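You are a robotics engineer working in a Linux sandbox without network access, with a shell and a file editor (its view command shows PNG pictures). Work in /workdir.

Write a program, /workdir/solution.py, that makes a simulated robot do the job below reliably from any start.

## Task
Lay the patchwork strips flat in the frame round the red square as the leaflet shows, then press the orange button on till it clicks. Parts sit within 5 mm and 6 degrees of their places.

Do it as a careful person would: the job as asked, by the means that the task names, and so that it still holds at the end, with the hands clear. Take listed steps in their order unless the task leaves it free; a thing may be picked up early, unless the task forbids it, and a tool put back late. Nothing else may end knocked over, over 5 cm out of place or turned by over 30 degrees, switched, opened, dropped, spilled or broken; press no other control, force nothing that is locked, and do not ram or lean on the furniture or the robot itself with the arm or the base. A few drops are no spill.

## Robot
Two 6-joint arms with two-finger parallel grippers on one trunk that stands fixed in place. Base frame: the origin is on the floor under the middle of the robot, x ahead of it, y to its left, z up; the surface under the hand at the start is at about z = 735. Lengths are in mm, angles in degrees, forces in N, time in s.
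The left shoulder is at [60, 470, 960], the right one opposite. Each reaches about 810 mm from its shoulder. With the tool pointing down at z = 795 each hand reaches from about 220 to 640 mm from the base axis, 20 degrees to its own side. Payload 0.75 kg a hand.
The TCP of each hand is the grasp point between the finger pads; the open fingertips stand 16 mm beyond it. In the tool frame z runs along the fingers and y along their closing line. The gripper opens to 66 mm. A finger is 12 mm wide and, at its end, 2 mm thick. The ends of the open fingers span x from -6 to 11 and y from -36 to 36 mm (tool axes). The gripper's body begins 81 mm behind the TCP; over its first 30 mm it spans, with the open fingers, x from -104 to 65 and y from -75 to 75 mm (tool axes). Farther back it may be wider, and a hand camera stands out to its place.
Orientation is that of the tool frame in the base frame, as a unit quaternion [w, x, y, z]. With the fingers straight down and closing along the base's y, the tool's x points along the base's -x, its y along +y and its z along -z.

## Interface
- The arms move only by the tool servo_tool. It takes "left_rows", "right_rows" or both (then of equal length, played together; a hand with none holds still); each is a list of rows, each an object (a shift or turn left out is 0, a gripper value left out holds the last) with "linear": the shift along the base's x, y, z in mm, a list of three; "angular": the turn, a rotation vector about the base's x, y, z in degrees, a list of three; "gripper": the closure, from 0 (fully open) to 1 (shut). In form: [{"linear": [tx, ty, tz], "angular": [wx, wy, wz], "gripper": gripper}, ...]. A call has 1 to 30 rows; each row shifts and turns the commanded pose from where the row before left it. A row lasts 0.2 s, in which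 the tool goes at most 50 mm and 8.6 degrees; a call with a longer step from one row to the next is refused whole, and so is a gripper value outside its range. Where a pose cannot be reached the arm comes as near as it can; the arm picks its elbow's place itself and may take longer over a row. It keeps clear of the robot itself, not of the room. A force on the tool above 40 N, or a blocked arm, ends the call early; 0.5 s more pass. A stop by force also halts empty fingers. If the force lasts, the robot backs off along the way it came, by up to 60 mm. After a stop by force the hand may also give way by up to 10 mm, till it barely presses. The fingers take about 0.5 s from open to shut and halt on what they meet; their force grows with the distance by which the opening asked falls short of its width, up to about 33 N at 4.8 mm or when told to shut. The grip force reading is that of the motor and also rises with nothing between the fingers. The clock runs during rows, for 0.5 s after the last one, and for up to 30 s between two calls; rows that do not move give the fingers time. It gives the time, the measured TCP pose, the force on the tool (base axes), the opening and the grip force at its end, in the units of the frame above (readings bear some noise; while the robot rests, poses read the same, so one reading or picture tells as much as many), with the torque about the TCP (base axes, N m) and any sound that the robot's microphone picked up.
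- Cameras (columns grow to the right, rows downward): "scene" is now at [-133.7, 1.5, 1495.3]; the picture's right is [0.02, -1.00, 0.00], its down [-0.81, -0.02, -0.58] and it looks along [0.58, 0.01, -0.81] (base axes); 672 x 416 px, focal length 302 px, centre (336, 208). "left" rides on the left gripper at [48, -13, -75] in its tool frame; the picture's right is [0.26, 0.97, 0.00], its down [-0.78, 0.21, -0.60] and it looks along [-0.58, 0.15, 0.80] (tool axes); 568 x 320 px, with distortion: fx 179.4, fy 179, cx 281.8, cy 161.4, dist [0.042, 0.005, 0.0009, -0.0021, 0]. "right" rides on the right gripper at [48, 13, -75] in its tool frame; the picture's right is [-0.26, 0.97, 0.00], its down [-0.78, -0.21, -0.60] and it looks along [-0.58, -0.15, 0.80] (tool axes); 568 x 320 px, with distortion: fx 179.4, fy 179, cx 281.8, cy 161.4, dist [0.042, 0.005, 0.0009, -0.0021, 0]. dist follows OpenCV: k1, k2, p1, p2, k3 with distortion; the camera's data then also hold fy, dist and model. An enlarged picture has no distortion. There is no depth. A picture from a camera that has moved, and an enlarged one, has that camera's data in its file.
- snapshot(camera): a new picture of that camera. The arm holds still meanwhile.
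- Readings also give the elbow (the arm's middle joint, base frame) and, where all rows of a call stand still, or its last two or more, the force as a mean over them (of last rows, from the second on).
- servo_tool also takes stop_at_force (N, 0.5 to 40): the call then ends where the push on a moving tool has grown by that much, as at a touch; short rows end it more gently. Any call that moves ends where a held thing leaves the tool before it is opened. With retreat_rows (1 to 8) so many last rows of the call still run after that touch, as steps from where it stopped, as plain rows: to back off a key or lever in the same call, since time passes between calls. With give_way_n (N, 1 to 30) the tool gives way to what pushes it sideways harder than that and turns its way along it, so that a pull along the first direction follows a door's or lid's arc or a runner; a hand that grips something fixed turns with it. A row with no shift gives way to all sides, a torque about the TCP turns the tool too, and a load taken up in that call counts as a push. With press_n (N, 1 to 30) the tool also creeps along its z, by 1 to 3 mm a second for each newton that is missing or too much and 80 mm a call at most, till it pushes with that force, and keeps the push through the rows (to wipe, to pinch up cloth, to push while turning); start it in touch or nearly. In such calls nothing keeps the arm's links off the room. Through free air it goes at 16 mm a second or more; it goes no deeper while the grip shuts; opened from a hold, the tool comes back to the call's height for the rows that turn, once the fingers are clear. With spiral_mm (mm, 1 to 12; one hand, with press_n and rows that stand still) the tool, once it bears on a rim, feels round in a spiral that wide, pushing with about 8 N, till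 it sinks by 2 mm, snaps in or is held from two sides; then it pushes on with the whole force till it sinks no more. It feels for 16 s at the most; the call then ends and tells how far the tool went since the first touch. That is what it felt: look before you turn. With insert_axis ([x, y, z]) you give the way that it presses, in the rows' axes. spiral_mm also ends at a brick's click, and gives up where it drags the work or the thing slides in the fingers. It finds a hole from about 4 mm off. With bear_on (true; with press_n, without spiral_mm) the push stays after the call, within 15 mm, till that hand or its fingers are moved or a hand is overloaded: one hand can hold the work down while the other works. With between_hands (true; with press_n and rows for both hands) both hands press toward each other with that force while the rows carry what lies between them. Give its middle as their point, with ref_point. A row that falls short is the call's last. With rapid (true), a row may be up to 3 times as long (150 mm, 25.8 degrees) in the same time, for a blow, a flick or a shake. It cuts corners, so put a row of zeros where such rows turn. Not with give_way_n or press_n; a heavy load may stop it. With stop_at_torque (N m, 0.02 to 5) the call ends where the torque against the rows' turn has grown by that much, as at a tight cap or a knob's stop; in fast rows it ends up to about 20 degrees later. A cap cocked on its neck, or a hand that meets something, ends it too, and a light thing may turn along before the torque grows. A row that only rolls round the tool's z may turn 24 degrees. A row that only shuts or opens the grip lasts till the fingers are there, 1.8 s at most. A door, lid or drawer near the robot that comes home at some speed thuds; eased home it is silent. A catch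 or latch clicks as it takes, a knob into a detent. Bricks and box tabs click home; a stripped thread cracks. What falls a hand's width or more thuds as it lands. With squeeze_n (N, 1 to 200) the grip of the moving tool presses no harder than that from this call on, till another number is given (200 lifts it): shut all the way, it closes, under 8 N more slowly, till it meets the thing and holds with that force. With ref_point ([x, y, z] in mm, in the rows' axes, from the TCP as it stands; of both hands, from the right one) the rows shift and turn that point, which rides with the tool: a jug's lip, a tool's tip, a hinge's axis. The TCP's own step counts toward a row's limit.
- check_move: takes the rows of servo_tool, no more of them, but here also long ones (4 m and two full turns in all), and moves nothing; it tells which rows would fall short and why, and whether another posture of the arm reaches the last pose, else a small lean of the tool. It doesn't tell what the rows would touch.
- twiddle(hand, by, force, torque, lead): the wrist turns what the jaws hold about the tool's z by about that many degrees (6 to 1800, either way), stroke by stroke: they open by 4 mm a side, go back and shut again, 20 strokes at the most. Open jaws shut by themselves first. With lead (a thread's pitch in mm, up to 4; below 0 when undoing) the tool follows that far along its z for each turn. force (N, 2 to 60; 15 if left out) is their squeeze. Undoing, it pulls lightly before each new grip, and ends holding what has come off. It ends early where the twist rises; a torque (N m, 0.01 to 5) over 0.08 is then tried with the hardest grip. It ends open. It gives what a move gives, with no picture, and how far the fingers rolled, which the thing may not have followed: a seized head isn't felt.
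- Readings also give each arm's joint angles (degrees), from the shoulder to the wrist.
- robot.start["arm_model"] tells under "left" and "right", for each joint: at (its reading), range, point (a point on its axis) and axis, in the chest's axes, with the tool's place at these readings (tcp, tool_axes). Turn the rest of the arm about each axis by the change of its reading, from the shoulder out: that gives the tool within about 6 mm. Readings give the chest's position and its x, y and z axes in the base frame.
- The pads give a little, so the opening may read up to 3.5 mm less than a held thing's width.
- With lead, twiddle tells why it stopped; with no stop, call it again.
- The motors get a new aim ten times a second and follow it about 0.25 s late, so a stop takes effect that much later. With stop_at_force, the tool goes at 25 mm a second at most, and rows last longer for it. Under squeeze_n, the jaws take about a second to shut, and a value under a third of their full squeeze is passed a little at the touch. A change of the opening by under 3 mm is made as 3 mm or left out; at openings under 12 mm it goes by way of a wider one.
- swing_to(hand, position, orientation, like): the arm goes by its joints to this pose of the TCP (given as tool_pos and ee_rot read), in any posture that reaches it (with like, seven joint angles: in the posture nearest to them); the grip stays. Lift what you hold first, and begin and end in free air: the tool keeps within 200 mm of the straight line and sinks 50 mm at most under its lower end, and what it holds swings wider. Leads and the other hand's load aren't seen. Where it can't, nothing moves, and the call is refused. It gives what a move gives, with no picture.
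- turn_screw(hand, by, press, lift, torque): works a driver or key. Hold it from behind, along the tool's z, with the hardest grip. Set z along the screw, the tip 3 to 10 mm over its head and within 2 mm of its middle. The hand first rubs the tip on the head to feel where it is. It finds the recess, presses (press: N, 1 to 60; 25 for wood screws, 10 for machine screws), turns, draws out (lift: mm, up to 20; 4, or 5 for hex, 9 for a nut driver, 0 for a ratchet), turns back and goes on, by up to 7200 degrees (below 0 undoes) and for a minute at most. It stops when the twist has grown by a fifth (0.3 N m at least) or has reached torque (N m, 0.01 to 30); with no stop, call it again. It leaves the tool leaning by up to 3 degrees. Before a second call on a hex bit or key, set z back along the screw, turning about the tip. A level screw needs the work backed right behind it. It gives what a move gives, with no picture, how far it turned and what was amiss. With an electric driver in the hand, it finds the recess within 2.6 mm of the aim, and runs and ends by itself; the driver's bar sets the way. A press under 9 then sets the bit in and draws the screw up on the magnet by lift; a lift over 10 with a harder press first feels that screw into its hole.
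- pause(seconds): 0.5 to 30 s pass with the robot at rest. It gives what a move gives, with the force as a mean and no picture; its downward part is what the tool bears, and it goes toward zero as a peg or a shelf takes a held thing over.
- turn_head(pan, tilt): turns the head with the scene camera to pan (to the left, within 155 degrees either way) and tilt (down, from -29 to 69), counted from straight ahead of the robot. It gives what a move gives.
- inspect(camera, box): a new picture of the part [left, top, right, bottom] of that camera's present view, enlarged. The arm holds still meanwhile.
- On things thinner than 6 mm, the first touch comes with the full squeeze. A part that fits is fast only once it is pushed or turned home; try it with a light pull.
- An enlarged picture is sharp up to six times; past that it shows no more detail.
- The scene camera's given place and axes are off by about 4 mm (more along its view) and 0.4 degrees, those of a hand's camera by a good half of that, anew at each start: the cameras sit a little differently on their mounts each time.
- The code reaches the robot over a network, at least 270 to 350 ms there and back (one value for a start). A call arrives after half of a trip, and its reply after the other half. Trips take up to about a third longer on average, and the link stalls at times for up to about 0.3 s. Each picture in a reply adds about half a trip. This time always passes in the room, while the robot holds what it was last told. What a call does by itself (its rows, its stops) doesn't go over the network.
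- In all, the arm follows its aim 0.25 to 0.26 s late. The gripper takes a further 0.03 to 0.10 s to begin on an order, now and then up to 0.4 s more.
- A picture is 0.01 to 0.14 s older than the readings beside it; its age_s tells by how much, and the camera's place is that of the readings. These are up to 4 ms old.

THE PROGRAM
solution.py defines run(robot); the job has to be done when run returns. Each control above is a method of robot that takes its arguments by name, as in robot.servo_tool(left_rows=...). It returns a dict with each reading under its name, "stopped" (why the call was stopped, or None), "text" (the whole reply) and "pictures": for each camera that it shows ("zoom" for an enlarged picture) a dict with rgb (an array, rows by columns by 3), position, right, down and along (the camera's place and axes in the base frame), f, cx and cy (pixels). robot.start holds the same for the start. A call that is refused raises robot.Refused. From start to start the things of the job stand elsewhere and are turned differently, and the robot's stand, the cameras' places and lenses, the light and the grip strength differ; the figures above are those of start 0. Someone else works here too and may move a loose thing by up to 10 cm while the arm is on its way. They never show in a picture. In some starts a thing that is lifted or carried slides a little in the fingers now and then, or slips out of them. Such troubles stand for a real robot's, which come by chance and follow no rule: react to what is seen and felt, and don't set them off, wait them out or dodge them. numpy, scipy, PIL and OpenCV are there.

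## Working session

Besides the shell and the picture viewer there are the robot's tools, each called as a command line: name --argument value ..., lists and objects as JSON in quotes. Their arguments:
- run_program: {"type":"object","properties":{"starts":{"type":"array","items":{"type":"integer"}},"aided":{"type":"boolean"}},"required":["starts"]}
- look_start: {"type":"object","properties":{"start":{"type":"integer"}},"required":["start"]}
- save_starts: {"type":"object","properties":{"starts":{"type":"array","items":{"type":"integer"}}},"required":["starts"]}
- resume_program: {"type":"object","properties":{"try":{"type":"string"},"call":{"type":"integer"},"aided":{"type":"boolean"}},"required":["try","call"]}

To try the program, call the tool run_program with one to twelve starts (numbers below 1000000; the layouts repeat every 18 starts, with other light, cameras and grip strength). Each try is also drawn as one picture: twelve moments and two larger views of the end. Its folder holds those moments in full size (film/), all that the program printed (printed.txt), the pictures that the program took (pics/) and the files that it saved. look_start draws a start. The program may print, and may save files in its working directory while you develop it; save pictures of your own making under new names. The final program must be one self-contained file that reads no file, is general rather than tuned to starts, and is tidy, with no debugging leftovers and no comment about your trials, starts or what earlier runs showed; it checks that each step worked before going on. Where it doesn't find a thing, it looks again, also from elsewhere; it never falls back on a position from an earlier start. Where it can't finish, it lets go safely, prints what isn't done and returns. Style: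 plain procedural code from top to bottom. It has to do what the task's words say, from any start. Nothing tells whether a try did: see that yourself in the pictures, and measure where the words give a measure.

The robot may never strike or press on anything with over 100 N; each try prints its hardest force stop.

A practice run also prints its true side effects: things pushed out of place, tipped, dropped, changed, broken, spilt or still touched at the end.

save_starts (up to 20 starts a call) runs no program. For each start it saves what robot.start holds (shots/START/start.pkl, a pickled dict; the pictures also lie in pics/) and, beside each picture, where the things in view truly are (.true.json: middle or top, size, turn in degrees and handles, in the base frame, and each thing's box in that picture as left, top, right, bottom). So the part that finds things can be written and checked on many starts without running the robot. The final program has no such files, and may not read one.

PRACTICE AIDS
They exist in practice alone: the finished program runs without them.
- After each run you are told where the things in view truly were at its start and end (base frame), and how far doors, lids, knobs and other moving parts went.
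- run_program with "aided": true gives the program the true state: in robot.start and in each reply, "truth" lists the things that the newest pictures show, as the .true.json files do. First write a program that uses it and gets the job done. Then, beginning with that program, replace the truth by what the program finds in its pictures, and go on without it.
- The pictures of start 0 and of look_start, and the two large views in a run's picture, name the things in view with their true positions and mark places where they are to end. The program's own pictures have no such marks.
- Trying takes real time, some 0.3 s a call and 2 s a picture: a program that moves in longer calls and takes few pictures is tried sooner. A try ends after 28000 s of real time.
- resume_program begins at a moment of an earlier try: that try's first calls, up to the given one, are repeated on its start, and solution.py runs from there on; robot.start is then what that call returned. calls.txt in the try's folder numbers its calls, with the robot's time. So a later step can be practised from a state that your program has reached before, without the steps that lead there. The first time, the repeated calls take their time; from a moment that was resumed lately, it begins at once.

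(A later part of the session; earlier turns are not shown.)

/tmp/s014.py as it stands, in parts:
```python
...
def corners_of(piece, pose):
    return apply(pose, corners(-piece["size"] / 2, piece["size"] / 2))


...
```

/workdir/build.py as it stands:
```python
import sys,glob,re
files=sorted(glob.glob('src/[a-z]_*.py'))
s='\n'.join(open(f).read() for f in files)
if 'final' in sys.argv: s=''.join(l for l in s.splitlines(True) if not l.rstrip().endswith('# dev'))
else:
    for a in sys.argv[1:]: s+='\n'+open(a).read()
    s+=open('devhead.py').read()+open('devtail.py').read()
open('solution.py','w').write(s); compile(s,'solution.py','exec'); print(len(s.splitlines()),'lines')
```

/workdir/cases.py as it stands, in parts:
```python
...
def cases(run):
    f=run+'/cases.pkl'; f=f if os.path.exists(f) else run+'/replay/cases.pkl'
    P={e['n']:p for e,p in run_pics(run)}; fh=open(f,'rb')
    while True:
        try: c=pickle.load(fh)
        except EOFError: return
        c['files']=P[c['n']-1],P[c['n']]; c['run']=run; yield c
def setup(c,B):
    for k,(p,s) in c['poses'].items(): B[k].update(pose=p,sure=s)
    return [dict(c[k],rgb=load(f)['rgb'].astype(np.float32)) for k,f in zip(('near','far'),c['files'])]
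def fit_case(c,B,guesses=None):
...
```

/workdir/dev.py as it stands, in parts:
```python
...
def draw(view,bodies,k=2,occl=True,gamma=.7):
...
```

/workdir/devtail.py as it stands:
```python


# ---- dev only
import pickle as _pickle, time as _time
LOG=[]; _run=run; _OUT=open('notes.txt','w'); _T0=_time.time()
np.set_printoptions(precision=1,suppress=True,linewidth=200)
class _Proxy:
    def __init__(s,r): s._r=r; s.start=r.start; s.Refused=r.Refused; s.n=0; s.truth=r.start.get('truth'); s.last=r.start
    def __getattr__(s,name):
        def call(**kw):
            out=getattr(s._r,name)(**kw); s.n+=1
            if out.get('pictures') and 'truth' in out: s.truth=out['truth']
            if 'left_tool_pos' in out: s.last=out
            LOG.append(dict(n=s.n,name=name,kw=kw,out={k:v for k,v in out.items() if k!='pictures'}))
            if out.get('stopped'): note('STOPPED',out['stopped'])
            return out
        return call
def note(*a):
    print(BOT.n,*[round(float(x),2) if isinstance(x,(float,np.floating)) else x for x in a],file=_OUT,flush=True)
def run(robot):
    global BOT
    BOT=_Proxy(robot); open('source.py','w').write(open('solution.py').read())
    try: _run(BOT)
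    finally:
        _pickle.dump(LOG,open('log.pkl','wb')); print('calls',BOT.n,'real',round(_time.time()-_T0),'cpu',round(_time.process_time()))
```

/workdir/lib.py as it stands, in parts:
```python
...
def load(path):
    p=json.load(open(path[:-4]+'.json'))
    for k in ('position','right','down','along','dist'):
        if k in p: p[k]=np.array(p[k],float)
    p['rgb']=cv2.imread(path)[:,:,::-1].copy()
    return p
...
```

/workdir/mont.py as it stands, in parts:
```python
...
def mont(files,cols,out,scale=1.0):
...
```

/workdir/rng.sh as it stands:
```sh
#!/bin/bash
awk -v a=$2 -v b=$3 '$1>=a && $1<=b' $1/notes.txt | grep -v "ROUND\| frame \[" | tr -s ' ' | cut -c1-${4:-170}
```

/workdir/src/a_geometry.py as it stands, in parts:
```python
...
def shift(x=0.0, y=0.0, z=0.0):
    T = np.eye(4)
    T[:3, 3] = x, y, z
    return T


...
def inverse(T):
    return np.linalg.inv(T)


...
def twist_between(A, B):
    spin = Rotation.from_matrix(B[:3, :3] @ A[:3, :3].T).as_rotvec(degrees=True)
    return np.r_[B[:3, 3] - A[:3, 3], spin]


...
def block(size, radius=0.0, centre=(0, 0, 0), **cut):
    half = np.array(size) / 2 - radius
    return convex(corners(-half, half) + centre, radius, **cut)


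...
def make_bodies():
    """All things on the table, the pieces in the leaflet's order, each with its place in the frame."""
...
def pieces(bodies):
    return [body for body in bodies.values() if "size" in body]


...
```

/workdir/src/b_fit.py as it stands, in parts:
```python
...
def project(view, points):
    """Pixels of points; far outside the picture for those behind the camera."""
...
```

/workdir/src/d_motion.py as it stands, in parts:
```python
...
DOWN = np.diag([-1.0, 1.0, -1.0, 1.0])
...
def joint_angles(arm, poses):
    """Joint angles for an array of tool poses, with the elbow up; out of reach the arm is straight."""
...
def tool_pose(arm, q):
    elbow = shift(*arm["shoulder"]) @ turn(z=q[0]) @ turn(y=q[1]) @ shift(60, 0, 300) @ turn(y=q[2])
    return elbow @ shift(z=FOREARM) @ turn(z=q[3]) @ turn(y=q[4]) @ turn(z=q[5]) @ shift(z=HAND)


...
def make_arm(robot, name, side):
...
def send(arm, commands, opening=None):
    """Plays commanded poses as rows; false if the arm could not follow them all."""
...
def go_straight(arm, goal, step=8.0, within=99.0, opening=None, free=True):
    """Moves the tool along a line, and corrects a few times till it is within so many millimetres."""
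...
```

View /workdir/start0/pics/000_scene.png

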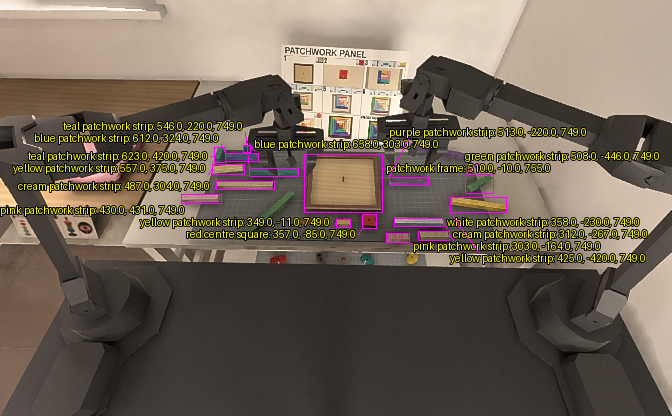

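```bash
cd /workdir && ls runs exp && cat exp/e10.py exp/e7.py && cat dev.py replay.py cases.py t14.py mont.py
```

```text
exp:
base.py
e1.py
e10.py
e2.py
e3.py
e4.py
e5.py
e6.py
e7.py
e8.py
e9.py

runs:
002_start1
003_start0
004_start0
004_start1
004_start2
004_start3
004_start4
004_start5
004_start6
004_start7
004_start8
005_start2
006_start2
006_start9
007_start10
007_start11
007_start12
007_start13
007_start14
007_start15
007_start16
007_start17
007_start9
008_start0
008_start3
009_start0
010_start0
011_start0
011_start5
012_start0
013_start0
013_start5
014_start0
014_start5
015_start5
016_start5
_fp=fit_on_pin
def fit_on_pin(job,piece,plan):
    arm=plan["arm"]
    clear = PIN_TOP - piece["place"][2, 3] + piece["size"][2] / 2
    carry(job, plan, 0 * Z)
    go_straight(arm, tool_for(arm, plan, (clear + 6) * Z), within=2.5)
    look_at_held(job, arm, 0.7)
    if piece["ring"]==0:
        go_straight(arm, tool_for(arm, plan, (clear + 2) * Z), within=1.3); dev_step(job,arm,piece,"over")
        for h in (14,6,0):
            go_straight(arm, tool_for(arm, plan, h * Z), step=2, free=False); dev_step(job,arm,piece,"h%d"%h)
        release(arm); piece["pose"] = place_of(job["bodies"], piece); return
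    for x,y in ((0,0),(2,0),(4,0),(-2,0),(-4,0),(0,2),(0,4),(0,-2),(0,-4),(0,0)):
        go_straight(arm, tool_for(arm, plan, [x,y,clear+2]), within=1.3); dev_step(job,arm,piece,"over %d %d"%(x,y))
        go_straight(arm, tool_for(arm, plan, [x,y,0]), step=2, free=False); dev_step(job,arm,piece,"     on")
    look_at_held(job, arm, 0.7); dev_step(job,arm,piece,"looked")
    for f in (4,8,14,20,28):
        press(arm,f); dev_step(job,arm,piece,"press %d"%f)
        if arm["clicks"]: break
    look_at_held(job, arm, 0.7); dev_step(job,arm,piece,"looked")
    release(arm); piece["pose"] = place_of(job["bodies"], piece)
def run(robot):
    arms=[make_arm(robot,"left",1),make_arm(robot,"right",-1)]
    job={"robot":robot,"bodies":make_bodies(),"arms":arms}; B=job["bodies"]
    for arm in arms: follow(arm,line(arm["read"],parking_pose(arm),40))
    first_look(job); look_round(job)
    for arm in arms: calibrate(job,arm); withdraw(job,arm)
    for n in ("red square","orange button"):
        for k in range(3):
            if B[n]["laid"]: break
            try: move_piece(job,B[n],B["frame"]["pose"],[])
            except Setback as e: print(e)
            for arm in arms: withdraw(job,arm)
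            look_round(job)

_ns=next_step
def next_step(job):
    B=job["bodies"]
    for p in pieces(B):
        if p["turns"]==2 and p["number"]>7 and abs(BOT.start["left_tool_pos"][0]-335.0)>0.3: p["skip"]=True
    return _ns(job)
_ip=in_place
def in_place(bodies,piece): return (piece.get("skip") and bodies["red square"]["laid"]) or _ip(bodies,piece)
import glob,pickle,re,json,time,sys
import lib
from lib import load,save
from mont import mont
for _f in sorted(glob.glob('/workdir/src/[a-y]_*.py')): exec(compile(open(_f).read(),_f,'exec'))
np.set_printoptions(precision=2,suppress=True,linewidth=200)
def truth_bodies(things):
    B=[]
    for t in things:
        c=t['name'].split()[0]; s=t['size']
        if c=='patchwork': B.append(dict(name='frame',colour='brown',solids=frame_solids(),pose=shift(*t['centre'][:2],MAT_Z)@turn(z=t['yaw']+90),tilt=0))
        elif c=='orange': pass
        else: B.append(dict(name=f'{c} {int(s[0])}',colour=c,size=np.array(s),cloth=True,solids=[block(s,1.5)],pose=shift(*t['centre'])@turn(z=t['yaw']),tilt=t['tilt']))
    return B
def shot_truth(s):
    T={}
    for c in ['scene','left','right']:
        for t in json.load(open(f'/workdir/shots/{s%18}/pics/000_{c}.true.json'))['things']: T[(t['name'],tuple(t['size']))]=t
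    return list(T.values())
def draw(view,bodies,k=2,occl=True,gamma=.7):
    im=cv2.resize((255*(view['rgb']/255)**gamma).astype(np.uint8),None,fx=k,fy=k,interpolation=cv2.INTER_CUBIC)
    eye=view['pose'][:3,3]
    for b in bodies:
        m,h,n,cr=outline(eye,b); rim=~cr
        ok=~hidden(eye,m,[o for o in bodies if o is not b]+(view['covers'] if not any(b is c for c in view['covers']) else []),2.5) if occl else np.ones(len(m),bool)
        A=(project(view,m-h*.6)+.5)*k-.5; B=(project(view,m+h*.6)+.5)*k-.5
        for a,c,r in zip(A[ok],B[ok],rim[ok]):
            if abs(a).max()<4000 and abs(c).max()<4000: cv2.line(im,tuple((a*16).astype(int)),tuple((c*16).astype(int)),(0,255,255) if r else (255,0,255),1,cv2.LINE_AA,4)
    return im[:,:,::-1]
import kin
def tool_T(r,h):
    p,R=kin.pose(r,h); T=shift(*p); T[:3,:3]=R; return T
def run_pics(run):
    L=[e for e in pickle.load(open(f'{run}/log.pkl','rb')) if e['name'] in('snapshot','inspect')]
    fs=sorted(glob.glob(f'{run}/pics/*.png'),key=lambda f:int(f.split('/')[-1].split('_')[0]))[3:]
    return list(zip(L,fs))
import sys,os,pickle,runpy,glob,shutil,lib
run=os.path.abspath(sys.argv[1]); src=os.path.abspath(sys.argv[2]) if len(sys.argv)>2 else run+'/source.py'
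L=pickle.load(open(run+'/log.pkl','rb')); s=int(run.split('start')[-1])
PICS=iter(sorted(glob.glob(run+'/pics/*.png'),key=lambda f:int(f.split('/')[-1].split('_')[0]))[3:])
class R:
    class Refused(Exception): pass
    k=0
    start=pickle.load(open(run+'/start.pkl' if os.path.exists(run+'/start.pkl') else f'/workdir/shots/{s}/start.pkl','rb'))
    def __getattr__(s,name):
        def call(**kw):
            e=L[R.k]; R.k+=1; assert e['name']==name,(e['n'],e['name'],name)
            o=dict(e['out']); f=[next(PICS)] if name in('snapshot','inspect') else []
            if name in('snapshot','inspect'): o['pictures']={x.split('_')[-1][:-4]:lib.load(x) for x in f}
            return o
        return call
d=run+'/replay'; shutil.rmtree(d,ignore_errors=True); os.makedirs(d); shutil.copy(src,d+'/solution.py'); os.chdir(d)
runpy.run_path('solution.py')['run'](R())
from dev import *
import os
def cases(run):
    f=run+'/cases.pkl'; f=f if os.path.exists(f) else run+'/replay/cases.pkl'
    P={e['n']:p for e,p in run_pics(run)}; fh=open(f,'rb')
    while True:
        try: c=pickle.load(fh)
        except EOFError: return
        c['files']=P[c['n']-1],P[c['n']]; c['run']=run; yield c
def setup(c,B):
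    for k,(p,s) in c['poses'].items(): B[k].update(pose=p,sure=s)
    return [dict(c[k],rgb=load(f)['rgb'].astype(np.float32)) for k,f in zip(('near','far'),c['files'])]
def fit_case(c,B,guesses=None):
    near,far=setup(c,B); piece=B[c['piece']]; tool=c['tool']; origin=tool[:3,3]
    hand, still = c['doubt'] * np.diag([2, 2, 2, 0.7, 0.7, 0.7]), np.zeros((6, 6))
    marks = [(near, body, np.c_[-hand, still]) for body in located(B, but=piece) if body["sure"]]
    marks.append((dict(far, covers=far["covers"][::2]), fingertips(c, tool), np.c_[hand, still]))
    fits=[]
    for pose,spread,favour in guesses or c['guesses']:
        own = np.c_[hand if c["held"] else still, recentred(spread, pose, origin)]
        links = [(near, dict(piece, pose=pose), own - np.c_[hand, still]),(far, dict(piece, pose=pose), own)]
        u,t = fit_edges(marks + links, located(B), origin)
        fits.append(dict(tool=moved(tool, hand @ u[:6]),pose=about(origin, own @ u) @ pose,marks=support(t[:len(marks)]),support=support(t[-2:]),favour=favour,nfar=len(t[-1])))
    return fits
from cases import *
np.set_printoptions(precision=1,suppress=True,linewidth=200)
B=make_bodies(); H=[];Ly=[]
for run in sys.argv[1:]:
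  for c in cases(run):
    if not c['piece'] or c['n']>810 or (c['held'] and c['doubt']<1): continue
    F=fit_case(c,B); g0=c['guesses'][0][0]
    if c['held']:
        d=[twist_between(c['grip'],inverse(f['tool'])@f['pose'])[[0,2,4]] for f in F]
        H.append([F[0]['support'],F[1]['support'],*d[0],*d[1]])
        if F[0]['support']<.65 or F[1]['support']>F[0]['support']+.06: print('held',c['n'],c['piece'],'%.2f %.2f'%(F[0]['support'],F[1]['support']),d[0],d[1],F[0]['nfar'])
    else:
        d=twist_between(F[0]['pose'],F[1]['pose']); Ly.append([F[0]['support'],F[1]['support'],F[0]['marks'],d[2],np.hypot(d[3],d[4])])
        if F[0]['support']<.6 or F[1]['support']>F[0]['support']+.06: print('lying',c['n'],c['piece'],'%.2f %.2f'%(F[0]['support'],F[1]['support']),d,c['truth'] and c['truth']['tilt'])
np.set_printoptions(precision=2)
print('held',np.mean(H,0),np.std(H,0)); print('lying',np.mean(Ly,0),np.std(Ly,0))
import sys,cv2,numpy as np
def mont(files,cols,out,scale=1.0):
    ims=[cv2.imread(f) if isinstance(f,str) else f for f in files]
    h=max(i.shape[0] for i in ims); w=max(i.shape[1] for i in ims)
    rows=(len(ims)+cols-1)//cols
    M=np.zeros((rows*h,cols*w,3),np.uint8)
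    for k,i in enumerate(ims):
        M[(k//cols)*h:(k//cols)*h+i.shape[0],(k%cols)*w:(k%cols)*w+i.shape[1]]=i
    if scale!=1: M=cv2.resize(M,None,fx=scale,fy=scale,interpolation=cv2.INTER_AREA if scale<1 else cv2.INTER_CUBIC)
    cv2.imwrite(out,M)
if __name__=='__main__':
    mont(sys.argv[4:],int(sys.argv[2]),sys.argv[1],float(sys.argv[3]))
```

```bash
cd /workdir && ./rng.sh runs/015_start5 20 200 200 | grep -v miss | head -70; echo ------; ./rng.sh runs/016_start5 20 200 200 | grep -v miss | head -40; echo; grep -n "PRESS\|over\|  on \|pressed" runs/014_start5/notes.txt runs/014_start0/notes.txt runs/013_start*/notes.txt | cut -c1-420
```

```text
20 travel 10 0.0
21 travel 11 0.0
23 travel 4 0.0
25 travel 4 0.0
27 mount [-1.4 -0.5 -1.2] 0.86
29 look [ 3.3 -8.1 0.1 -0.4 4.1 -2. ] marks 0.75/190 fing 0.64/18
31 look [-0.2 -0.1 -0.1 0. 0. -0. ] marks 0.76/190 fing 0.68/26
32 travel 16 0.0
33 PLAN orange button left frame cost 0.4 direct 0.4 grip [ 7.6 -30. 28. ] slant 0 roll 0 [462.1 -48.1]
33 travel 15 0.0
36 look [-2.2 -0.4 -0.5 -1.4 0.3 0.8] marks 0.67/87 fing 0.82/27 piece 0.83/16 0.92/18 g 0 [0.87, 0.89] [-0.2 -0. 0. 0. 0. 0.2] 
40 look [-0. 0. -0.1 0.2 0. 0.1] marks 0.61/67 fing 0.77/27 piece 0.82/16 0.91/18 g 0 [0.87, 0.9] [0. 0. 0. 0. 0. 0.2] 
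42 shut 23.6 depth 11.36
43 travel 6 0.0
------
20 travel 10 0.0
21 travel 11 0.0
23 travel 4 0.0
25 travel 4 0.0
27 mount [-1.4 -0.5 -1.2] 0.87
29 look [ 3.7 -7.6 0.4 -0.4 4.1 -2. ] marks 0.76/189 fing 0.64/18
31 look [-0.2 -0.1 -0.1 -0. 0. -0. ] marks 0.77/189 fing 0.67/26
33 travel 16 0.0
34 PLAN red square right frame cost -0.03 direct -0.03 grip [4.6 0. 7. ] slant 0 roll 0 [462.2 -47.8]
34 travel 16 0.0
37 look [-1.2 1.5 1.7 -0.9 -0.3 -0.6] marks 0.77/151 fing 0.65/12 piece 0.87/22 0.84/18 g 1 [0.78, 0.86] [ 0.8 0.2 -0.8 -0.4 -3.1 0. ] ERR [-1.4 0.8 -0.8] yaw -0.6 tilt 3/0
40 look [ 0.2 -0.1 -0.5 0.1 0.1 -0. ] marks 0.77/110 fing 0.29/12 piece 0.94/24 0.75/18 g 1 [0.78, 0.86] [-0.3 -0.2 -0.8 -0.8 -2.5 -0.3] ERR [-1.7 0.6 -0.8] yaw -0.8 tilt 3/0
43 shut 38.4 depth 12.69
44 travel 23 0.0
47 look [ 2.5 -1.1 -2.4 -0.2 0.4 -0.2] marks 0.68/84 fing 0.24/1 piece 0.73/16 0.00/0 g 1 [0.65, 0.73] [-2.5 -0.2 -2.3 0. 1.4 -0.1] ERR [-1.6 0. -3.5] yaw -0.3 tilt 5/4
51 look [ 0.7 -0.5 -1.1 -0.2 -0.1 -0.2] marks 0.70/90 fing 0.58/3 piece 0.77/18 0.00/0 g 1 [0.69, 0.77] [ 0.4 0. 0.4 0. 3.9 -0. ] ERR [-1. 0.1 -3.6] yaw -0.2 tilt 4/1
52 > over think [ 0.1 0.1 23.4] true [ 2. -1. 26.] yaw -0.1 tilt 6 F [ 4.8 5.3 -2.9]
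53 > h14 think [ 2.5 2.6 22.8] true [ 4. 1. 25.] yaw -0.1 tilt 6 F [ 1. -0.3 -0.8]
54 > h6 think [ 1.5 2.6 20.4] true [ 3. 1. 22.] yaw -0.1 tilt 7 F [-2.4 -3.1 6.8]
55 > h0 think [ 4.7 7.7 21. ] true [ 6. 6. 23.] yaw -0.1 tilt 7 F [0. 1.3 8. ]
60 look [ 0.9 -1. -0.9 -0.2 -0.3 -0.4] marks 0.72/120 fing 0.50/15 piece 0.24/22 0.00/0 g 0 [0.24, 0.22] [1.1 1.7 0. 0. 0. 0.6] ERR [-12.8 -1.1 -12. ] yaw -1.3 tilt 0/50
61 travel 25 0.0
65 weak red square 0.13 1.53

runs/014_start5/notes.txt:98:120    > over think [-0.4  0.1 24.6] true [ 2.  0. 28.] yaw 0.7 tilt 4 F [-2.3 -2.8 -2.3]
runs/014_start5/notes.txt:102:122 PRESS ["right joints allow a turn about the tool's z of: [290.0, -60.0]", 'the right tool went since the first touch: [-7.1, -1.8, -4.0]', 'stopped in row 12 (right hand): it sank and bears again, or is held from two sides; the commanded pose is now the measured one']
runs/014_start5/notes.txt:103:122    > pressed think [-4.9  2.3 15.4] true [-2. -0. 19.] yaw -0.3 tilt 6 F [-2.6 -4.2 -0.5]
runs/014_start5/notes.txt:519:535    > over think [-0.5 -1.   7.3] F [ 1.4 -2.  -1. ]
runs/014_start5/notes.txt:523:537 PRESS ["left joints allow a turn about the tool's z of: [30.0, -310.0]", 'the left tool went since the first touch: [2.4, 0.3, -6.4]', 'stopped in row 12 (left hand): it sank and bears again, or is held from two sides; the commanded pose is now the measured one']
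runs/014_start5/notes.txt:524:537    > pressed think [ 6.  -5.4 -1.1] F [ 2.4 -4.7  3.6]
runs/014_start5/notes.txt:607:621    > over think [ 0.3 -0.2  6.5] F [-0.7  1.1 -1.2]
runs/014_start5/notes.txt:611:623 PRESS ["right joints allow a turn about the tool's z of: [260.0, -80.0]", 'the right tool went since the first touch: [0.3, 1.8, -4.1]', 'heard: snap', 'stopped in row 12 (right hand): it sank and bears again, or is held from two sides; the commanded pose is now the measured one']
runs/014_start5/notes.txt:612:623    > pressed think [ 1.7  3.1 -0.1] F [3.7 6.9 6.6]
runs/014_start0/notes.txt:109:134    > over think [-0.   0.1 24.5] true [ 0.  0. 26.] yaw 0.1 tilt 1 F [ 6.8  7.8 -0.2]
runs/014_start0/notes.txt:113:136 PRESS ["right joints allow a turn about the tool's z of: [40.0, -310.0]", 'the right tool went since the first touch: [-0.1, 0.4, -18.7]', 'stopped in row 12 (right hand): it sank and bears again, or is held from two sides; the commanded pose is now the measured one']
runs/014_start0/notes.txt:114:136    > pressed think [ 1.5  0.4 -0.7] true [0. 0. 1.] yaw 0.1 tilt 2 F [-5.2 -5.5  0.5]
runs/013_start0/notes.txt:109:129    > over think [-0.2 -0.2 24.1] true [ 0.  0. 26.] yaw 0.6 tilt 1 F [-7.7 -8.  -1.5]
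runs/013_start5/notes.txt:92:114    > over think [ 0.4  0.3 25.1] true [ 3.  0. 28.] yaw 0.5 tilt 2 F [-3.5 -3.7  0. ]
```

```bash
cd /workdir && ./rng.sh runs/014_start5 520 720 220 | grep -v miss | head -90; python3 - <<'E'
import pickle,glob,collections
C=collections.Counter()
for f in glob.glob('runs/*/log.pkl'):
    for e in pickle.load(open(f,'rb')):
        for l in e['out'].get('text','').splitlines():
            if 'heard' in l: C[(f,e['n'],l,str([k for k in e['out'] if not k.startswith(('left','right'))]))]+=1
for k in C: print(k)
E
```

```text
520 travel 29 0.0
524 look [-0.3 -0.4 0.1 0.1 -0.2 -0.1] marks 0.69/107 fing 0.00/0 piece 0.97/10 0.00/0 g 0 [0.97, 0.97] [-0.3 0.1 0.1 0. 0. -0. ] 
530 look [ 0. -0.1 -0.4 -0. -0.2 0. ] marks 0.70/109 fing 0.00/0 piece 0.96/10 0.00/0 g 0 [0.96, 0.96] [ 0. 0. -0.1 0. -0. 0. ] 
535 > over think [-0.5 -1. 7.3] F [ 1.4 -2. -1. ]
536 > on think [ 0.5 -1.4 6.1] F [-8.6 12.5 0.6]
537 STOPPED stopped in row 12 (left hand): it sank and bears again, or is held from two sides; the commanded pose is now the measured one
537 PRESS ["left joints allow a turn about the tool's z of: [30.0, -310.0]", 'the left tool went since the first touch: [2.4, 0.3, -6.4]', 'stopped in row 12 (left hand): it sank and bears again, or is held from two side
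537 > pressed think [ 6. -5.4 -1.1] F [ 2.4 -4.7 3.6]
538 > free F [ 4.2 -6.7 -0.5]
542 look [-0.5 0. 0.2 0.1 -0.3 0.1] marks 0.67/155 fing 0.00/0 piece 0.81/16 0.01/2 g 0 [0.73, 0.54] [ 4.2 -5.1 0. 0. 0. -0. ] 
542 AFTER orange button True [-5. 4.3 -4.3 0. ]
543 travel 29 0.0
548 STAND right [423.1 -56.7 794. -0.8 0. 0. ] 0.0
548 travel 17 0.0
551 look [-1.5 -0.1 0.9 0.2 -0.1 0.5] marks 0.77/216 fing 0.01/14
556 SETBACK the hand does not get where it should
557 travel 18 0.0
561 STAND right [423.1 -56.7 794. -0.8 0. 0. ] 0.0
561 travel 17 0.0
564 look [-0.1 -0.2 0.1 0. 0. 0. ] marks 0.80/214 fing 0.02/12
569 SETBACK the hand does not get where it should
570 travel 18 0.0
574 STAND right [423.1 -56.7 794. -0.8 0. 0. ] 0.0
574 travel 17 0.0
577 look [ 0.1 0.2 -0. -0. 0. -0. ] marks 0.79/204 fing 0.01/14
582 SETBACK the hand does not get where it should
583 travel 17 0.0
587 PLAN orange button right frame cost 0.01 direct 0.01 grip [ -2.3 120. 7. ] slant 0 roll 0 [425.2 -56.7]
587 travel 17 0.0
590 look [-0.3 -1.3 0.4 0. 0. 0.1] marks 0.69/251 fing 0.27/13 piece 0.89/18 0.58/8 g 1 [0.61, 0.8] [-1.8 -0.4 4.9 1. 4.1 -0.4] 
590 SETBACK the orange button lies otherwise than it seemed
591 travel 17 0.0
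595 PLAN orange button right frame cost -0.03 direct -0.03 grip [ -4. 150. 7.] slant 0 roll 0 [425.2 -56.7]
595 travel 20 0.0
598 look [-0. 1. 0.2 0.1 0.1 0.1] marks 0.75/201 fing 0.45/12 piece 0.89/18 0.61/14 g 1 [0.61, 0.77] [ 0.3 -0.1 0. 4.8 4.6 0.3] 
602 look [-0.3 0.7 1. 0.1 0.1 0.2] marks 0.73/172 fing 0.41/12 piece 0.94/16 0.82/18 g 1 [0.58, 0.88] [ 0. 0.1 -1. 2.6 8.1 0.1] 
608 shut 23.3 depth 15.32
609 travel 3 0.0
612 look [ 1.9 -2.1 -2. -0.5 -0.2 -0.6] marks 0.70/152 fing 0.74/12 piece 0.82/11 0.58/3 g 0 [0.81, 0.83] [ 0.8 -0.3 0.4 0. -0. 0. ] 
618 look [-0.2 -0. 0.1 -0. -0. -0. ] marks 0.74/148 fing 0.60/12 piece 0.95/11 0.42/2 g 0 [0.93, 0.87] [ 0.2 0. 0.3 0. -0. 0. ] 
621 > over think [ 0.3 -0.2 6.5] F [-0.7 1.1 -1.2]
622 > on think [ 0.5 -0.3 3.6] F [-4.2 -6. -1.6]
623 STOPPED stopped in row 12 (right hand): it sank and bears again, or is held from two sides; the commanded pose is now the measured one
623 PRESS ["right joints allow a turn about the tool's z of: [260.0, -80.0]", 'the right tool went since the first touch: [0.3, 1.8, -4.1]', 'heard: snap', 'stopped in row 12 (right hand): it sank and bears again, or is 
623 > pressed think [ 1.7 3.1 -0.1] F [3.7 6.9 6.6]
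624 > free F [4.6 5.4 0.5]
628 look [-0.1 -0.1 -0.4 -0. -0. 0.1] marks 0.74/187 fing 0.67/12 piece 0.98/18 0.89/10 g 0 [0.95, 0.95] [-0.5 -0.2 0. 0. 0. 0.1] 
628 AFTER orange button True [-0.2 -0.5 0.5 0. ]
629 travel 20 0.0
633 STAND right [425.1 -54.2 794. -0.9 0. 0. ] 0.0
633 travel 18 0.0
636 look [-0.4 -0.3 -0.1 0. 0. 0.1] marks 0.82/228 fing 0.03/10
641 SETBACK the hand does not get where it should
642 travel 18 0.0
646 STAND right [425.1 -54.2 794. -0.9 0. 0. ] 0.0
646 travel 17 0.0
649 look [-0.1 0.2 0.4 0. 0. -0. ] marks 0.80/212 fing 0.07/10
654 SETBACK the hand does not get where it should
655 travel 18 0.0
659 STAND right [425.1 -54.2 794. -0.9 0. 0. ] 0.0
659 travel 17 0.0
662 look [ 0.2 0. -0.1 -0. 0. 0.1] marks 0.80/217 fing 0.06/12
667 SETBACK the hand does not get where it should
668 travel 18 0.0
672 STAND right [425.1 -54.2 794. -0.9 0. 0. ] 0.0
672 travel 17 0.0
675 look [ 0.1 -0.1 0.1 0. 0. -0. ] marks 0.81/213 fing 0.06/14
680 SETBACK the hand does not get where it should
681 travel 18 0.0
685 STAND right [425.1 -54.2 794. -0.9 0. 0. ] 0.0
685 travel 17 0.0
688 look [-0.2 0.1 0. 0. -0. 0. ] marks 0.79/216 fing 0.05/14
693 SETBACK the hand does not get where it should
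694 travel 18 0.0
698 STAND right [425.1 -54.2 794. -0.9 0. 0. ] 0.0
698 travel 17 0.0
701 look [-0.1 -0. -0.5 0. 0. -0. ] marks 0.79/213 fing 0.08/14
706 SETBACK the hand does not get where it should
707 travel 18 0.0
('runs/014_start5/log.pkl', 623, 'heard: snap', "['stopped', 'text', 'clock', 'the right tool went since the first touch', 'chest position', 'chest axes', 'head pan, tilt', 'heard', 'stopped in row 12 (right hand)', 'truth']")
('runs/011_start5/log.pkl', 196, 'heard: thud, thud', "['stopped', 'text', 'clock', 'chest position', 'chest axes', 'head pan, tilt', 'heard', 'stops so far', 'truth']")
```

```bash
cd /workdir && ./rng.sh runs/014_start5 629 642 220; python3 - <<'E'
import pickle,numpy as np
L=pickle.load(open('runs/014_start5/log.pkl','rb'))
for e in L[619:641]:
    o=e['out']
    if e['name']=='servo_tool':
        rows=e['kw'].get('right_rows') or e['kw'].get('left_rows')
        print(e['n'],len(rows),np.round(np.sum([r.get('linear',[0,0,0]) for r in rows],0),1),o['clock'],o['right_tool_pos'],o['right_contact_force'],o['right_opening'],[l for l in o['text'].splitlines() if not l.startswith(('left','right','chest','head','clock'))])
E
```

```text
629 travel 20 0.0
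633 STAND right [425.1 -54.2 794. -0.9 0. 0. ] 0.0
633 travel 18 0.0
636 look [-0.4 -0.3 -0.1 0. 0. 0.1] marks 0.82/228 fing 0.03/10
637 miss [ 7.6 6.3 -0.5 0.6 -0.4 -0.1]
638 miss [ 6.1 5.1 2.1 0.5 -0.3 -0.2]
639 miss [ 6.5 5.9 4.7 0.7 -0.6 -0.3]
640 miss [ 5.2 6.7 8.1 1.1 -0.9 0.1]
641 miss [ 5.2 6. 8. 1.1 -0.8 0.1]
641 SETBACK the hand does not get where it should
642 travel 18 0.0
620 6 [0.1 0.3 1.2] 1285.0 [415.7, -37.1, 798.4] [3.3, 5.2, 0.3] 23.3 []
621 6 [ 0.2 -0.3 -0.3] 1287.0 [414.5, -40.3, 793.6] [-0.7, 1.1, -1.2] 23.3 []
622 7 [-0.1  0.1 -5.4] 1289.2 [414.7, -40.3, 790.7] [-4.2, -6.0, -1.6] 23.3 []
623 12 [0 0 0] 1293.9 [415.8, -37.0, 787.0] [3.7, 6.9, 6.6] 23.5 ['the right tool went since the first touch: [0.3, 1.8, -4.1]', 'heard: snap', 'stopped in row 12 (right hand): it sank and bears again, or is held from two sides; the commanded pose is now the measured one']
624 3 [0. 0. 0.] 1295.6 [415.9, -36.6, 786.9] [4.6, 5.4, 0.5] 33.5 []
625 7 [ 0.1  0.4 16.7] 1297.9 [415.4, -36.6, 799.4] [4.8, 6.3, -0.7] 33.5 []
626 3 [0. 0. 0.] 1299.6 [415.5, -36.7, 799.5] [-1.4, 0.0, -1.1] 54.5 []
629 6 [ 0.2 -0.5 15. ] 1303.4 [417.2, -35.5, 811.4] [6.0, 8.6, -2.5] 54.5 []
630 24 [-202.  -442.8  251.3] 1309.2 [217.2, -476.1, 1084.3] [-1.8, 0.9, -3.0] 54.5 []
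634 22 [ 210.1  434.  -244.9] 1317.2 [423.6, -43.2, 821.4] [2.2, 3.9, -0.9] 0.0 []
637 6 [7.1 8.6 5.5] 1320.8 [430.6, -36.6, 819.1] [7.8, 10.8, -1.5] 0.0 []
638 6 [-0.7  0.6  0. ] 1323.0 [429.1, -37.8, 821.7] [-5.2, -6.2, -2.9] 0.0 []
639 6 [-0.8  0.7  0. ] 1325.1 [429.5, -37.0, 824.3] [-0.8, 0.3, -1.3] 0.0 []
640 6 [-0.6  0.5 -0. ] 1327.2 [428.2, -36.2, 827.7] [-7.2, -9.9, -1.1] 0.0 []
641 6 [ 0.2 -0.1  0. ] 1329.2 [428.2, -36.9, 827.6] [-3.6, -4.3, -1.5] 0.0 []
```

```bash
cd /workdir && time python3 t14.py runs/014_start0 runs/016_start5 2>&1 | cut -c1-150
```

```text
lying 61 yellow 40 mm strip 0.91 0.97 [-0.1  0.  -0.  -0.3  3.  -0. ] 0
held 68 yellow 40 mm strip 0.74 0.81 [-0.2  0.4  0. ] [-0.9  1.5  0.6] 12
lying 79 orange button 0.89 0.97 [ 1.   0.1 -1.9  0.2 -0.1  0.3] None
lying 82 orange button 0.89 0.95 [ 1.   0.1 -1.9 -0.3  0.2  0. ] None
held 128 red square 0.83 0.94 [ 0.8  2.2 -0.2] [ 0.5  3.  -1.8] 13
lying 141 red square 0.72 0.86 [ 0.4 -0.1 -1.4  0.1 -2.3  0. ] 0
held 229 teal 60 mm strip 0.83 0.91 [-1.3 -0.3 -0.5] [-1.6 -0.3 -2.1] 12
lying 241 teal 60 mm strip 0.82 0.90 [ 0.6  0.1 -1.2 -0.4 -2.5  0.2] 0
lying 249 blue 80 mm strip 0.48 0.94 [-2.3 -0.3  5.4  0.1 19.   2. ] 19
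lying 254 blue 80 mm strip 0.53 0.94 [-2.1 -0.4  5.3 -0.2 19.3  1.2] 19
held 260 blue 80 mm strip 0.46 0.41 [ 0.2  0.8 -0.1] [-0.1  1.5 -0.1] 24
lying 336 yellow 100 mm strip 0.79 0.87 [-0.5 -0.1  0.5 -1.   5.5 -0. ] 0
lying 340 yellow 100 mm strip 0.76 0.86 [-0.4 -0.1  0.3 -1.5  5.8 -0.1] 0
held 349 yellow 100 mm strip 0.47 0.59 [-0.1  0.6 -0.1] [-4.1  7.  -3.6] 0
lying 366 yellow 100 mm strip 0.39 0.88 [  1.1 -13.7   5.   24.3   1.8  -0.4] 90
lying 418 green 100 mm strip 0.85 0.93 [-0.1 -0.  -0.4  0.4  2.5  0. ] 0
lying 426 purple 120 mm strip 0.85 0.95 [ 0.1 -0.1 -0.6 -0.2  4.2 -0.1] 0
lying 429 purple 120 mm strip 0.82 0.97 [ 0.1 -0.1 -0.7 -0.1  4.1 -0.1] 0
lying 454 purple 120 mm strip 0.79 0.94 [ 0.1 -0.2 -0.7 -0.3  4.2 -0.2] 0
lying 458 purple 120 mm strip 0.80 0.95 [ 0.3 -0.1 -0.9 -0.3  3.8 -0.1] 0
lying 498 pink 120 mm strip 0.38 0.75 [-1.7  1.3  6.  -6.   6.8 -2.1] 6
lying 501 pink 120 mm strip 0.36 0.77 [-0.8  1.   7.  -5.4  5.6  0.1] 6
lying 518 pink 120 mm strip 0.75 0.91 [-0.7 -0.2  1.2  2.4  8.8  0.4] 0
lying 522 pink 120 mm strip 0.79 0.91 [-0.2  0.   0.5  1.8  7.1  0.2] 0
lying 547 pink 120 mm strip 0.70 0.84 [ 0.4 -0.1 -1.1  0.7 -1.5  0.2] 0
held 597 white 140 mm strip 0.89 0.96 [ 0.7 -0.6 -0.3] [ 1.5 -1.2 -0.2] 2
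lying 617 blue 140 mm strip 0.78 0.85 [ 0.   0.2 -0.4 -0.5  4.1 -0.2] 0
lying 622 blue 140 mm strip 0.75 0.85 [-0.1  0.1 -0.3 -0.4  4.8 -0.2] 0
lying 642 blue 140 mm strip 0.82 0.88 [-0.4  0.   1.1 -0.8 -1.  -0.3] 0
lying 712 yellow 160 mm strip 0.58 0.74 [ 0.4 -0.  -1.1  0.  -3.4 -0.5] 0
lying 772 purple 180 mm strip 0.80 0.88 [-0.4  0.2  0.3  1.2  3.5  0.2] None
lying 775 purple 180 mm strip 0.82 0.91 [-0.2  0.   0.1  1.1  3.   0.2] None
held 785 purple 180 mm strip 0.68 0.89 [-0.2  0.2 -0.2] [-2.4  4.7 -3.6] 0
lying 37 red square 0.84 0.91 [-0.1  0.   0.7  0.4 -1.9  0.1] 0
lying 40 red square 0.85 0.94 [-0.1  0.2  0.3  1.1 -1.7  0.5] 0
lying 60 red square 0.23 0.24 [-0.   0.   0.1 -1.9 -1.6  0.4] 50
held [ 0.82  0.84 -0.21  0.06 -0.07 -0.54  0.54 -0.41] [0.12 0.12 0.59 0.65 0.2  1.09 1.84 1.18]
lying [0.81 0.89 0.73 0.2  3.16] [0.15 0.1  0.08 1.67 4.39]
real	0m46.895s
user	1m10.520s
sys	0m1.140s
```

```bash
cd /workdir && cat t13.py; cat > t15.py <<'E'
from cases import *
# close-ups of the fits of given cases: raw | guess 0 | guess 1
B=make_bodies(); run=sys.argv[1]; ns=[int(a) for a in sys.argv[2:]]; ims=[]
for c in cases(run):
    if c['n'] not in ns: continue
    F=fit_case(c,B); near,far=setup(c,B); p=B[c['piece']]
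    for f in F[:2]:
        ch=f['tool']@inverse(c['tool']); v=dict(near,pose=ch@near['pose'],covers=[dict(k,pose=ch@k['pose']) for k in near['covers']])
        im=draw(v,[dict(p,pose=f['pose'])],2); px=project(v,corners_of(p,F[0]['pose']))*2
        cx=int(np.clip(np.clip(px,0,[1136,640]).mean(0)[0],200,936)); ims.append(im[:,cx-200:cx+200])
        print(c['n'],c['piece'],round(f['support'],2),c['opening'])
mont(ims,len(ims) if len(ims)<5 else 6,'/tmp/o.png',1 if len(ims)<5 else .8)
E
python3 t15.py runs/014_start0 349 785
```

```text
from cases import *
B=make_bodies(); ims=[]
for c in cases('runs/014_start0'):
    if c['n'] in map(int,sys.argv[1:]):
        f=fit_case(c,B)[0]; near,far=setup(c,B); p=dict(B[c['piece']],pose=f['pose']); near['pose']=f['tool']@inverse(c['tool'])@near['pose']
        for v in (near,far):
            im=draw(v,[p],4,gamma=.8); u=(project(v,f['pose'][:3,3])*4).astype(int); im=np.pad(im,((200,200),(200,200),(0,0))); ims.append(im[u[1]+20:u[1]+380,u[0]+20:u[0]+380])
mont(ims,4,'pics/tmp.png')
349 yellow 100 mm strip 0.47 18.4
349 yellow 100 mm strip 0.59 18.4
785 purple 180 mm strip 0.68 18.4
785 purple 180 mm strip 0.89 18.4
```

View /tmp/o.png

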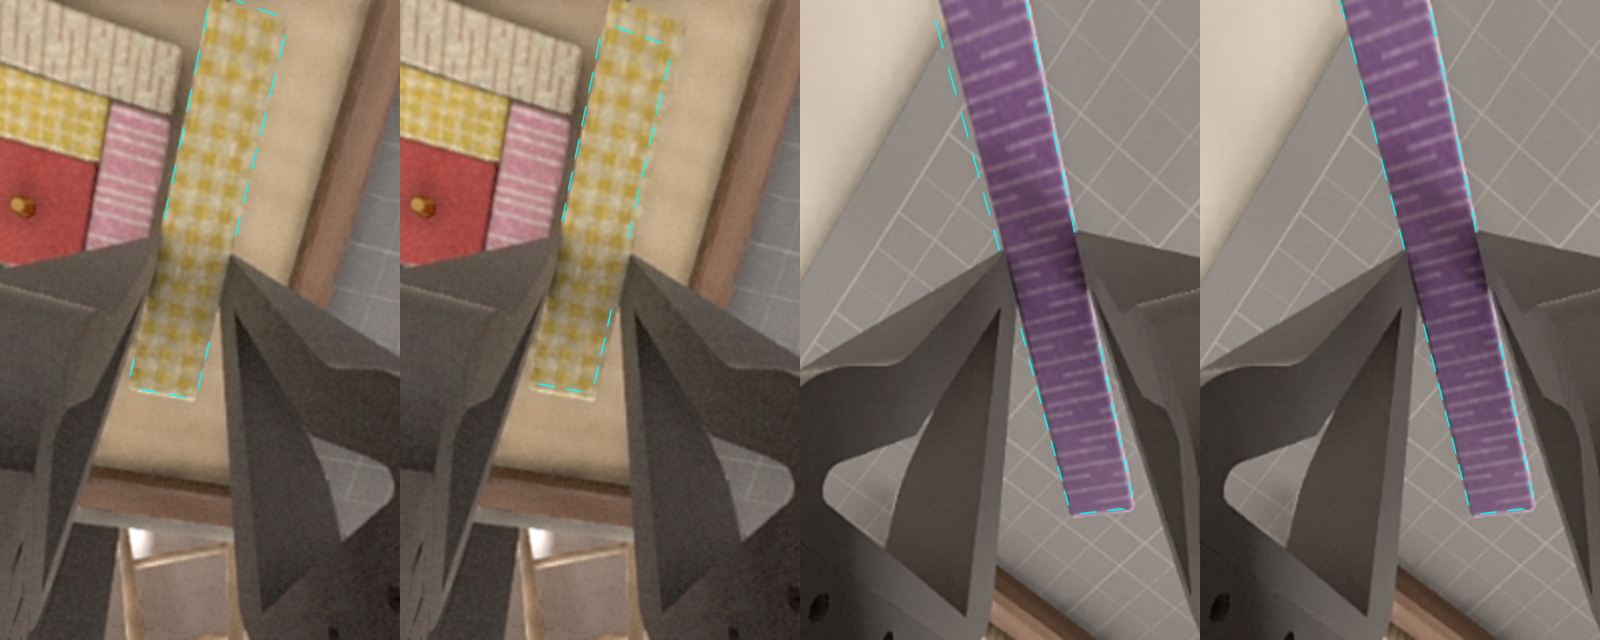

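```bash
cd /workdir && cat > t16.py <<'E'
import os; os.environ['OMP_NUM_THREADS']=os.environ['OPENBLAS_NUM_THREADS']='1'
from cases import *
cv2.setNumThreads(1)
from multiprocessing import Pool
CS=[c for run in ('runs/014_start0','runs/016_start5') for c in cases(run) if c['piece'] and c['n']<810 and 'button' not in c['piece'] and not (c['held'] and c['doubt']<1) and c['n'] not in (249,254,260,366,498,501,60)]
def go(a):
    r,s,h=a; B=make_bodies()
    for p in pieces(B):
        if p.get('cloth'): p['solids']=[block(p['size']-[s,s,h],r,[0,0,-h/2],piece=9 if p['turns']==2 else 8,shortest=5)]
    H=[];Ly=[]
    for c in CS:
        F=fit_case(c,B)
        if c['held']:
            d=[twist_between(c['grip'],inverse(f['tool'])@f['pose'])[[0,2,4]] for f in F]; H.append([F[0]['support'],F[1]['support'],*d[1]])
        else:
            d=twist_between(F[0]['pose'],F[1]['pose']); Ly.append([F[0]['support'],F[1]['support'],F[0]['marks'],d[2],np.hypot(d[3],d[4])])
    return '%s held %s +- %s lying %s max diff %.2f %.2f'%(a,np.mean(H,0).round(3),np.std(H,0)[2:],np.mean(Ly,0).round(3),np.max(np.diff(np.array(H)[:,:2])),np.max(np.diff(np.array(Ly)[:,:2])))
np.set_printoptions(precision=3)
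for o in Pool(2).imap(go,eval(sys.argv[1])): print(o,flush=True)
E
time python3 t16.py "[(1.5,.4,0),(1.5,1.0,0),(2.5,.4,0),(2.5,1.0,0),(3.5,.4,0),(1.0,1.0,0),(1.5,1.0,.8),(1.5,1.5,0)]"
```

```text
(1.5, 0.4, 0) held [ 0.829  0.859 -0.556  0.559 -0.457] +- [1.134 1.887 1.214] lying [ 0.85   0.899  0.729 -0.177  2.243] max diff 0.21 0.16
(1.5, 1.0, 0) held [ 0.767  0.819 -0.204 -0.118 -0.443] +- [1.11  1.887 1.39 ] lying [0.746 0.811 0.703 0.162 2.311] max diff 0.32 0.24
(2.5, 0.4, 0) held [ 0.776  0.817 -0.637  0.228 -0.51 ] +- [1.411 2.159 1.568] lying [ 0.777  0.835  0.687 -0.084  2.323] max diff 0.26 0.18
(2.5, 1.0, 0) held [ 0.684  0.75  -0.273 -0.371 -0.49 ] +- [1.237 2.034 1.757] lying [0.662 0.732 0.649 0.177 2.454] max diff 0.30 0.30
(3.5, 0.4, 0) held [ 0.715  0.759 -1.006 -0.125 -0.39 ] +- [2.239 1.94  2.093] lying [ 0.706  0.769  0.64  -0.101  2.581] max diff 0.24 0.21
(1.0, 1.0, 0) held [ 0.805  0.849 -0.234  0.114 -0.353] +- [1.24  1.991 1.194] lying [0.786 0.848 0.722 0.119 2.3  ] max diff 0.36 0.21
(1.5, 1.0, 0.8) held [ 0.711  0.783 -0.149 -0.785 -0.334] +- [1.19  1.985 1.433] lying [0.695 0.769 0.675 0.55  2.363] max diff 0.31 0.26
(1.5, 1.5, 0) held [ 0.668  0.744  0.076 -0.55  -0.44 ] +- [1.383 1.97  1.608] lying [0.634 0.709 0.664 0.436 2.561] max diff 0.36 0.38
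real	2m14.930s
user	4m11.820s
sys	0m4.044s
```

```bash
cd /workdir && time python3 t16.py "[(1.5,0,0),(1.0,.4,0),(0.5,.4,0),(1.0,0,0),(0.5,.7,0),(1.0,.4,-.5),(1.5,-.4,0),(0.01,.5,0)]"
```

```text
(1.5, 0, 0) held [ 0.807  0.848 -0.807  1.024 -0.542] +- [1.472 2.2   1.672] lying [ 0.837  0.891  0.723 -0.393  2.784] max diff 0.30 0.20
(1.0, 0.4, 0) held [ 0.827  0.865 -0.504  0.715 -0.48 ] +- [1.109 1.84  1.479] lying [ 0.847  0.898  0.728 -0.235  2.299] max diff 0.23 0.19
(0.5, 0.4, 0) held [ 0.809  0.855 -0.617  1.065 -0.349] +- [1.619 2.351 1.513] lying [ 0.813  0.865  0.711 -0.295  2.687] max diff 0.33 0.22
(1.0, 0, 0) held [ 0.78   0.822 -0.695  1.16  -0.456] +- [1.248 1.922 1.53 ] lying [ 0.798  0.86   0.709 -0.453  2.992] max diff 0.31 0.21
(0.5, 0.7, 0) held [ 0.826  0.869 -0.465  0.733 -0.364] +- [1.626 2.323 1.398] lying [ 0.824  0.875  0.721 -0.121  2.301] max diff 0.33 0.17
(1.0, 0.4, -0.5) held [ 0.812  0.853 -0.542  1.086 -0.48 ] +- [1.126 1.804 1.582] lying [ 0.824  0.878  0.712 -0.488  2.365] max diff 0.23 0.23
(1.5, -0.4, 0) held [ 0.739  0.795 -0.928  1.372 -0.639] +- [1.563 2.134 2.   ] lying [ 0.755  0.83   0.7   -0.68   3.327] max diff 0.26 0.30
(0.01, 0.5, 0) held [ 0.788  0.829 -0.448  1.038 -0.288] +- [1.262 1.949 1.562] lying [ 0.785  0.836  0.692 -0.288  2.85 ] max diff 0.28 0.22
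real	2m8.390s
user	4m8.082s
sys	0m3.995s
```

```bash
cd /workdir && cat > exp/e11.py <<'E'
def run(robot):
    arm=make_arm(robot,"right",-1)
    P=shift(450,-60,830)@DOWN
    go_straight(arm,P,step=25); go_straight(arm,shift(z=-30)@P,within=2)
    for z in range(790,740,-4):
        go_straight(arm,shift(450,-60,z)@DOWN,step=2,free=False)
        if arm["read"][2,3]>z+5: break
    q0=joint_angles(arm,arm["read"]); note('q0',q0,arm['read'][:3,3])
    def J(q):
        T=tool_pose(arm,q); return np.array([twist_between(T,tool_pose(arm,q+.01*e))/.01 for e in np.eye(6)])*[.0573,.0573,.0573,1,1,1]
    np.set_printoptions(precision=2)
    for d in ([0,1,0,0,0,0],[0,3,0,0,0,0],[0,5,0,0,0,0],[0,7,0,0,0,0],[0,7,.5,0,0,0],[0,7,1,0,0,0],[0,7,1.5,0,0,0],[0,7,2,0,0,0],[0,7,1,0,0,0],[.3,7,1,0,0,0],[-.3,7,1,0,0,0],[0,7,1,0,1,0],[0,7,1,0,-1,0],[0,7,1,1,0,0],[0,7,1,-1,0,0],[0,4,.5,0,0,0],[0,0,0,0,0,0]):
        send(arm,[tool_pose(arm,q0+d)]*5); r=BOT.last; q=joint_angles(arm,arm['read'])
        note(d,'lag',q0+d-q,'tau',J(q)@np.r_[arm['force'],r['right_moment']],'F',arm['force'],'moved',twist_between(tool_pose(arm,q0),arm['read'])[:3])
    go_straight(arm,P)
E
python3 build.py exp/e11.py
```

```text
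1759 lines
```

run_program --starts '[0]' --aided true

```text
start 0: the program crashed; ended at 38 s after 17 calls; force stops 1, the hardest at 40 N; side effects: none; picture: runs/017_start0/film.png
truly, at the start (base frame, mm): patchwork frame middle [510.0, -10.0, 755.0], turned -90.0 degrees; red centre square middle [357.0, -85.0, 749.0], turned 89.0 degrees; yellow patchwork strip middle [349.0, -11.0, 749.0], turned -87.0 degrees; pink patchwork strip middle [303.0, -164.0, 749.0], turned 90.0 degrees; teal patchwork strip middle [623.0, 420.0, 749.0], turned -1.0 degrees; blue patchwork strip middle [658.0, 303.0, 749.0], turned 104.0 degrees; cream patchwork strip middle [312.0, -267.0, 749.0], turned -88.0 degrees; yellow patchwork strip middle [557.0, 375.0, 749.0], turned 99.0 degrees; green patchwork strip middle [508.0, -446.0, 749.0], turned 122.0 degrees; purple patchwork strip middle [513.0, -220.0, 749.0], turned -88.0 degrees; pink patchwork strip middle [430.0, 431.0, 749.0], turned -93.0 degrees; white patchwork strip middle [358.0, -230.0, 749.0], turned -90.0 degrees; blue patchwork strip middle [612.0, 324.0, 749.0], turned -90.0 degrees; teal patchwork strip middle [546.0, 220.0, 749.0], turned -90.0 degrees; yellow patchwork strip middle [425.0, -420.0, 749.0], turned 80.0 degrees; cream patchwork strip middle [487.0, 304.0, 749.0], turned -89.0 degrees
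truly, at the end (base frame, mm): patchwork frame middle [510.0, -10.0, 755.0], turned -90.0 degrees; red centre square middle [357.0, -85.0, 749.0], turned 89.0 degrees; yellow patchwork strip middle [349.0, -11.0, 749.0], turned -87.0 degrees; pink patchwork strip middle [303.0, -164.0, 749.0], turned 90.0 degrees; teal patchwork strip middle [623.0, 420.0, 749.0], turned -1.0 degrees; blue patchwork strip middle [658.0, 303.0, 749.0], turned 104.0 degrees; cream patchwork strip middle [312.0, -267.0, 749.0], turned -88.0 degrees; yellow patchwork strip middle [557.0, 375.0, 749.0], turned 99.0 degrees; purple patchwork strip middle [513.0, -220.0, 749.0], turned -88.0 degrees; pink patchwork strip middle [430.0, 431.0, 749.0], turned -93.0 degrees; white patchwork strip middle [358.0, -230.0, 749.0], turned -90.0 degrees; blue patchwork strip middle [612.0, 324.0, 749.0], turned -90.0 degrees; teal patchwork strip middle [546.0, 220.0, 749.0], turned -90.0 degrees; yellow patchwork strip middle [425.0, -420.0, 749.0], turned 80.0 degrees; cream patchwork strip middle [487.0, 304.0, 749.0], turned -89.0 degrees; purple patchwork strip middle [654.0, -332.0, 749.0], turned -104.0 degrees
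calls 17 real 19 cpu 1
Traceback (most recent call last):
  File "solution.py", line 1757, in run
    try: _run(BOT)
         ~~~~^^^^^
  File "solution.py", line 1675, in run
    send(arm,[tool_pose(arm,q0+d)]*5); r=BOT.last; q=joint_angles(arm,arm['read'])
    ~~~~^^^^^^^^^^^^^^^^^^^^^^^^^^^^^
  File "solution.py", line 734, in send
    raise Setback(reply["stopped"])
<run_path>.Setback: stopped in row 3 (right hand): the force on the tool passed its limit at 40 N (the readings are from after the stop); the commanded pose is now the measured one
```

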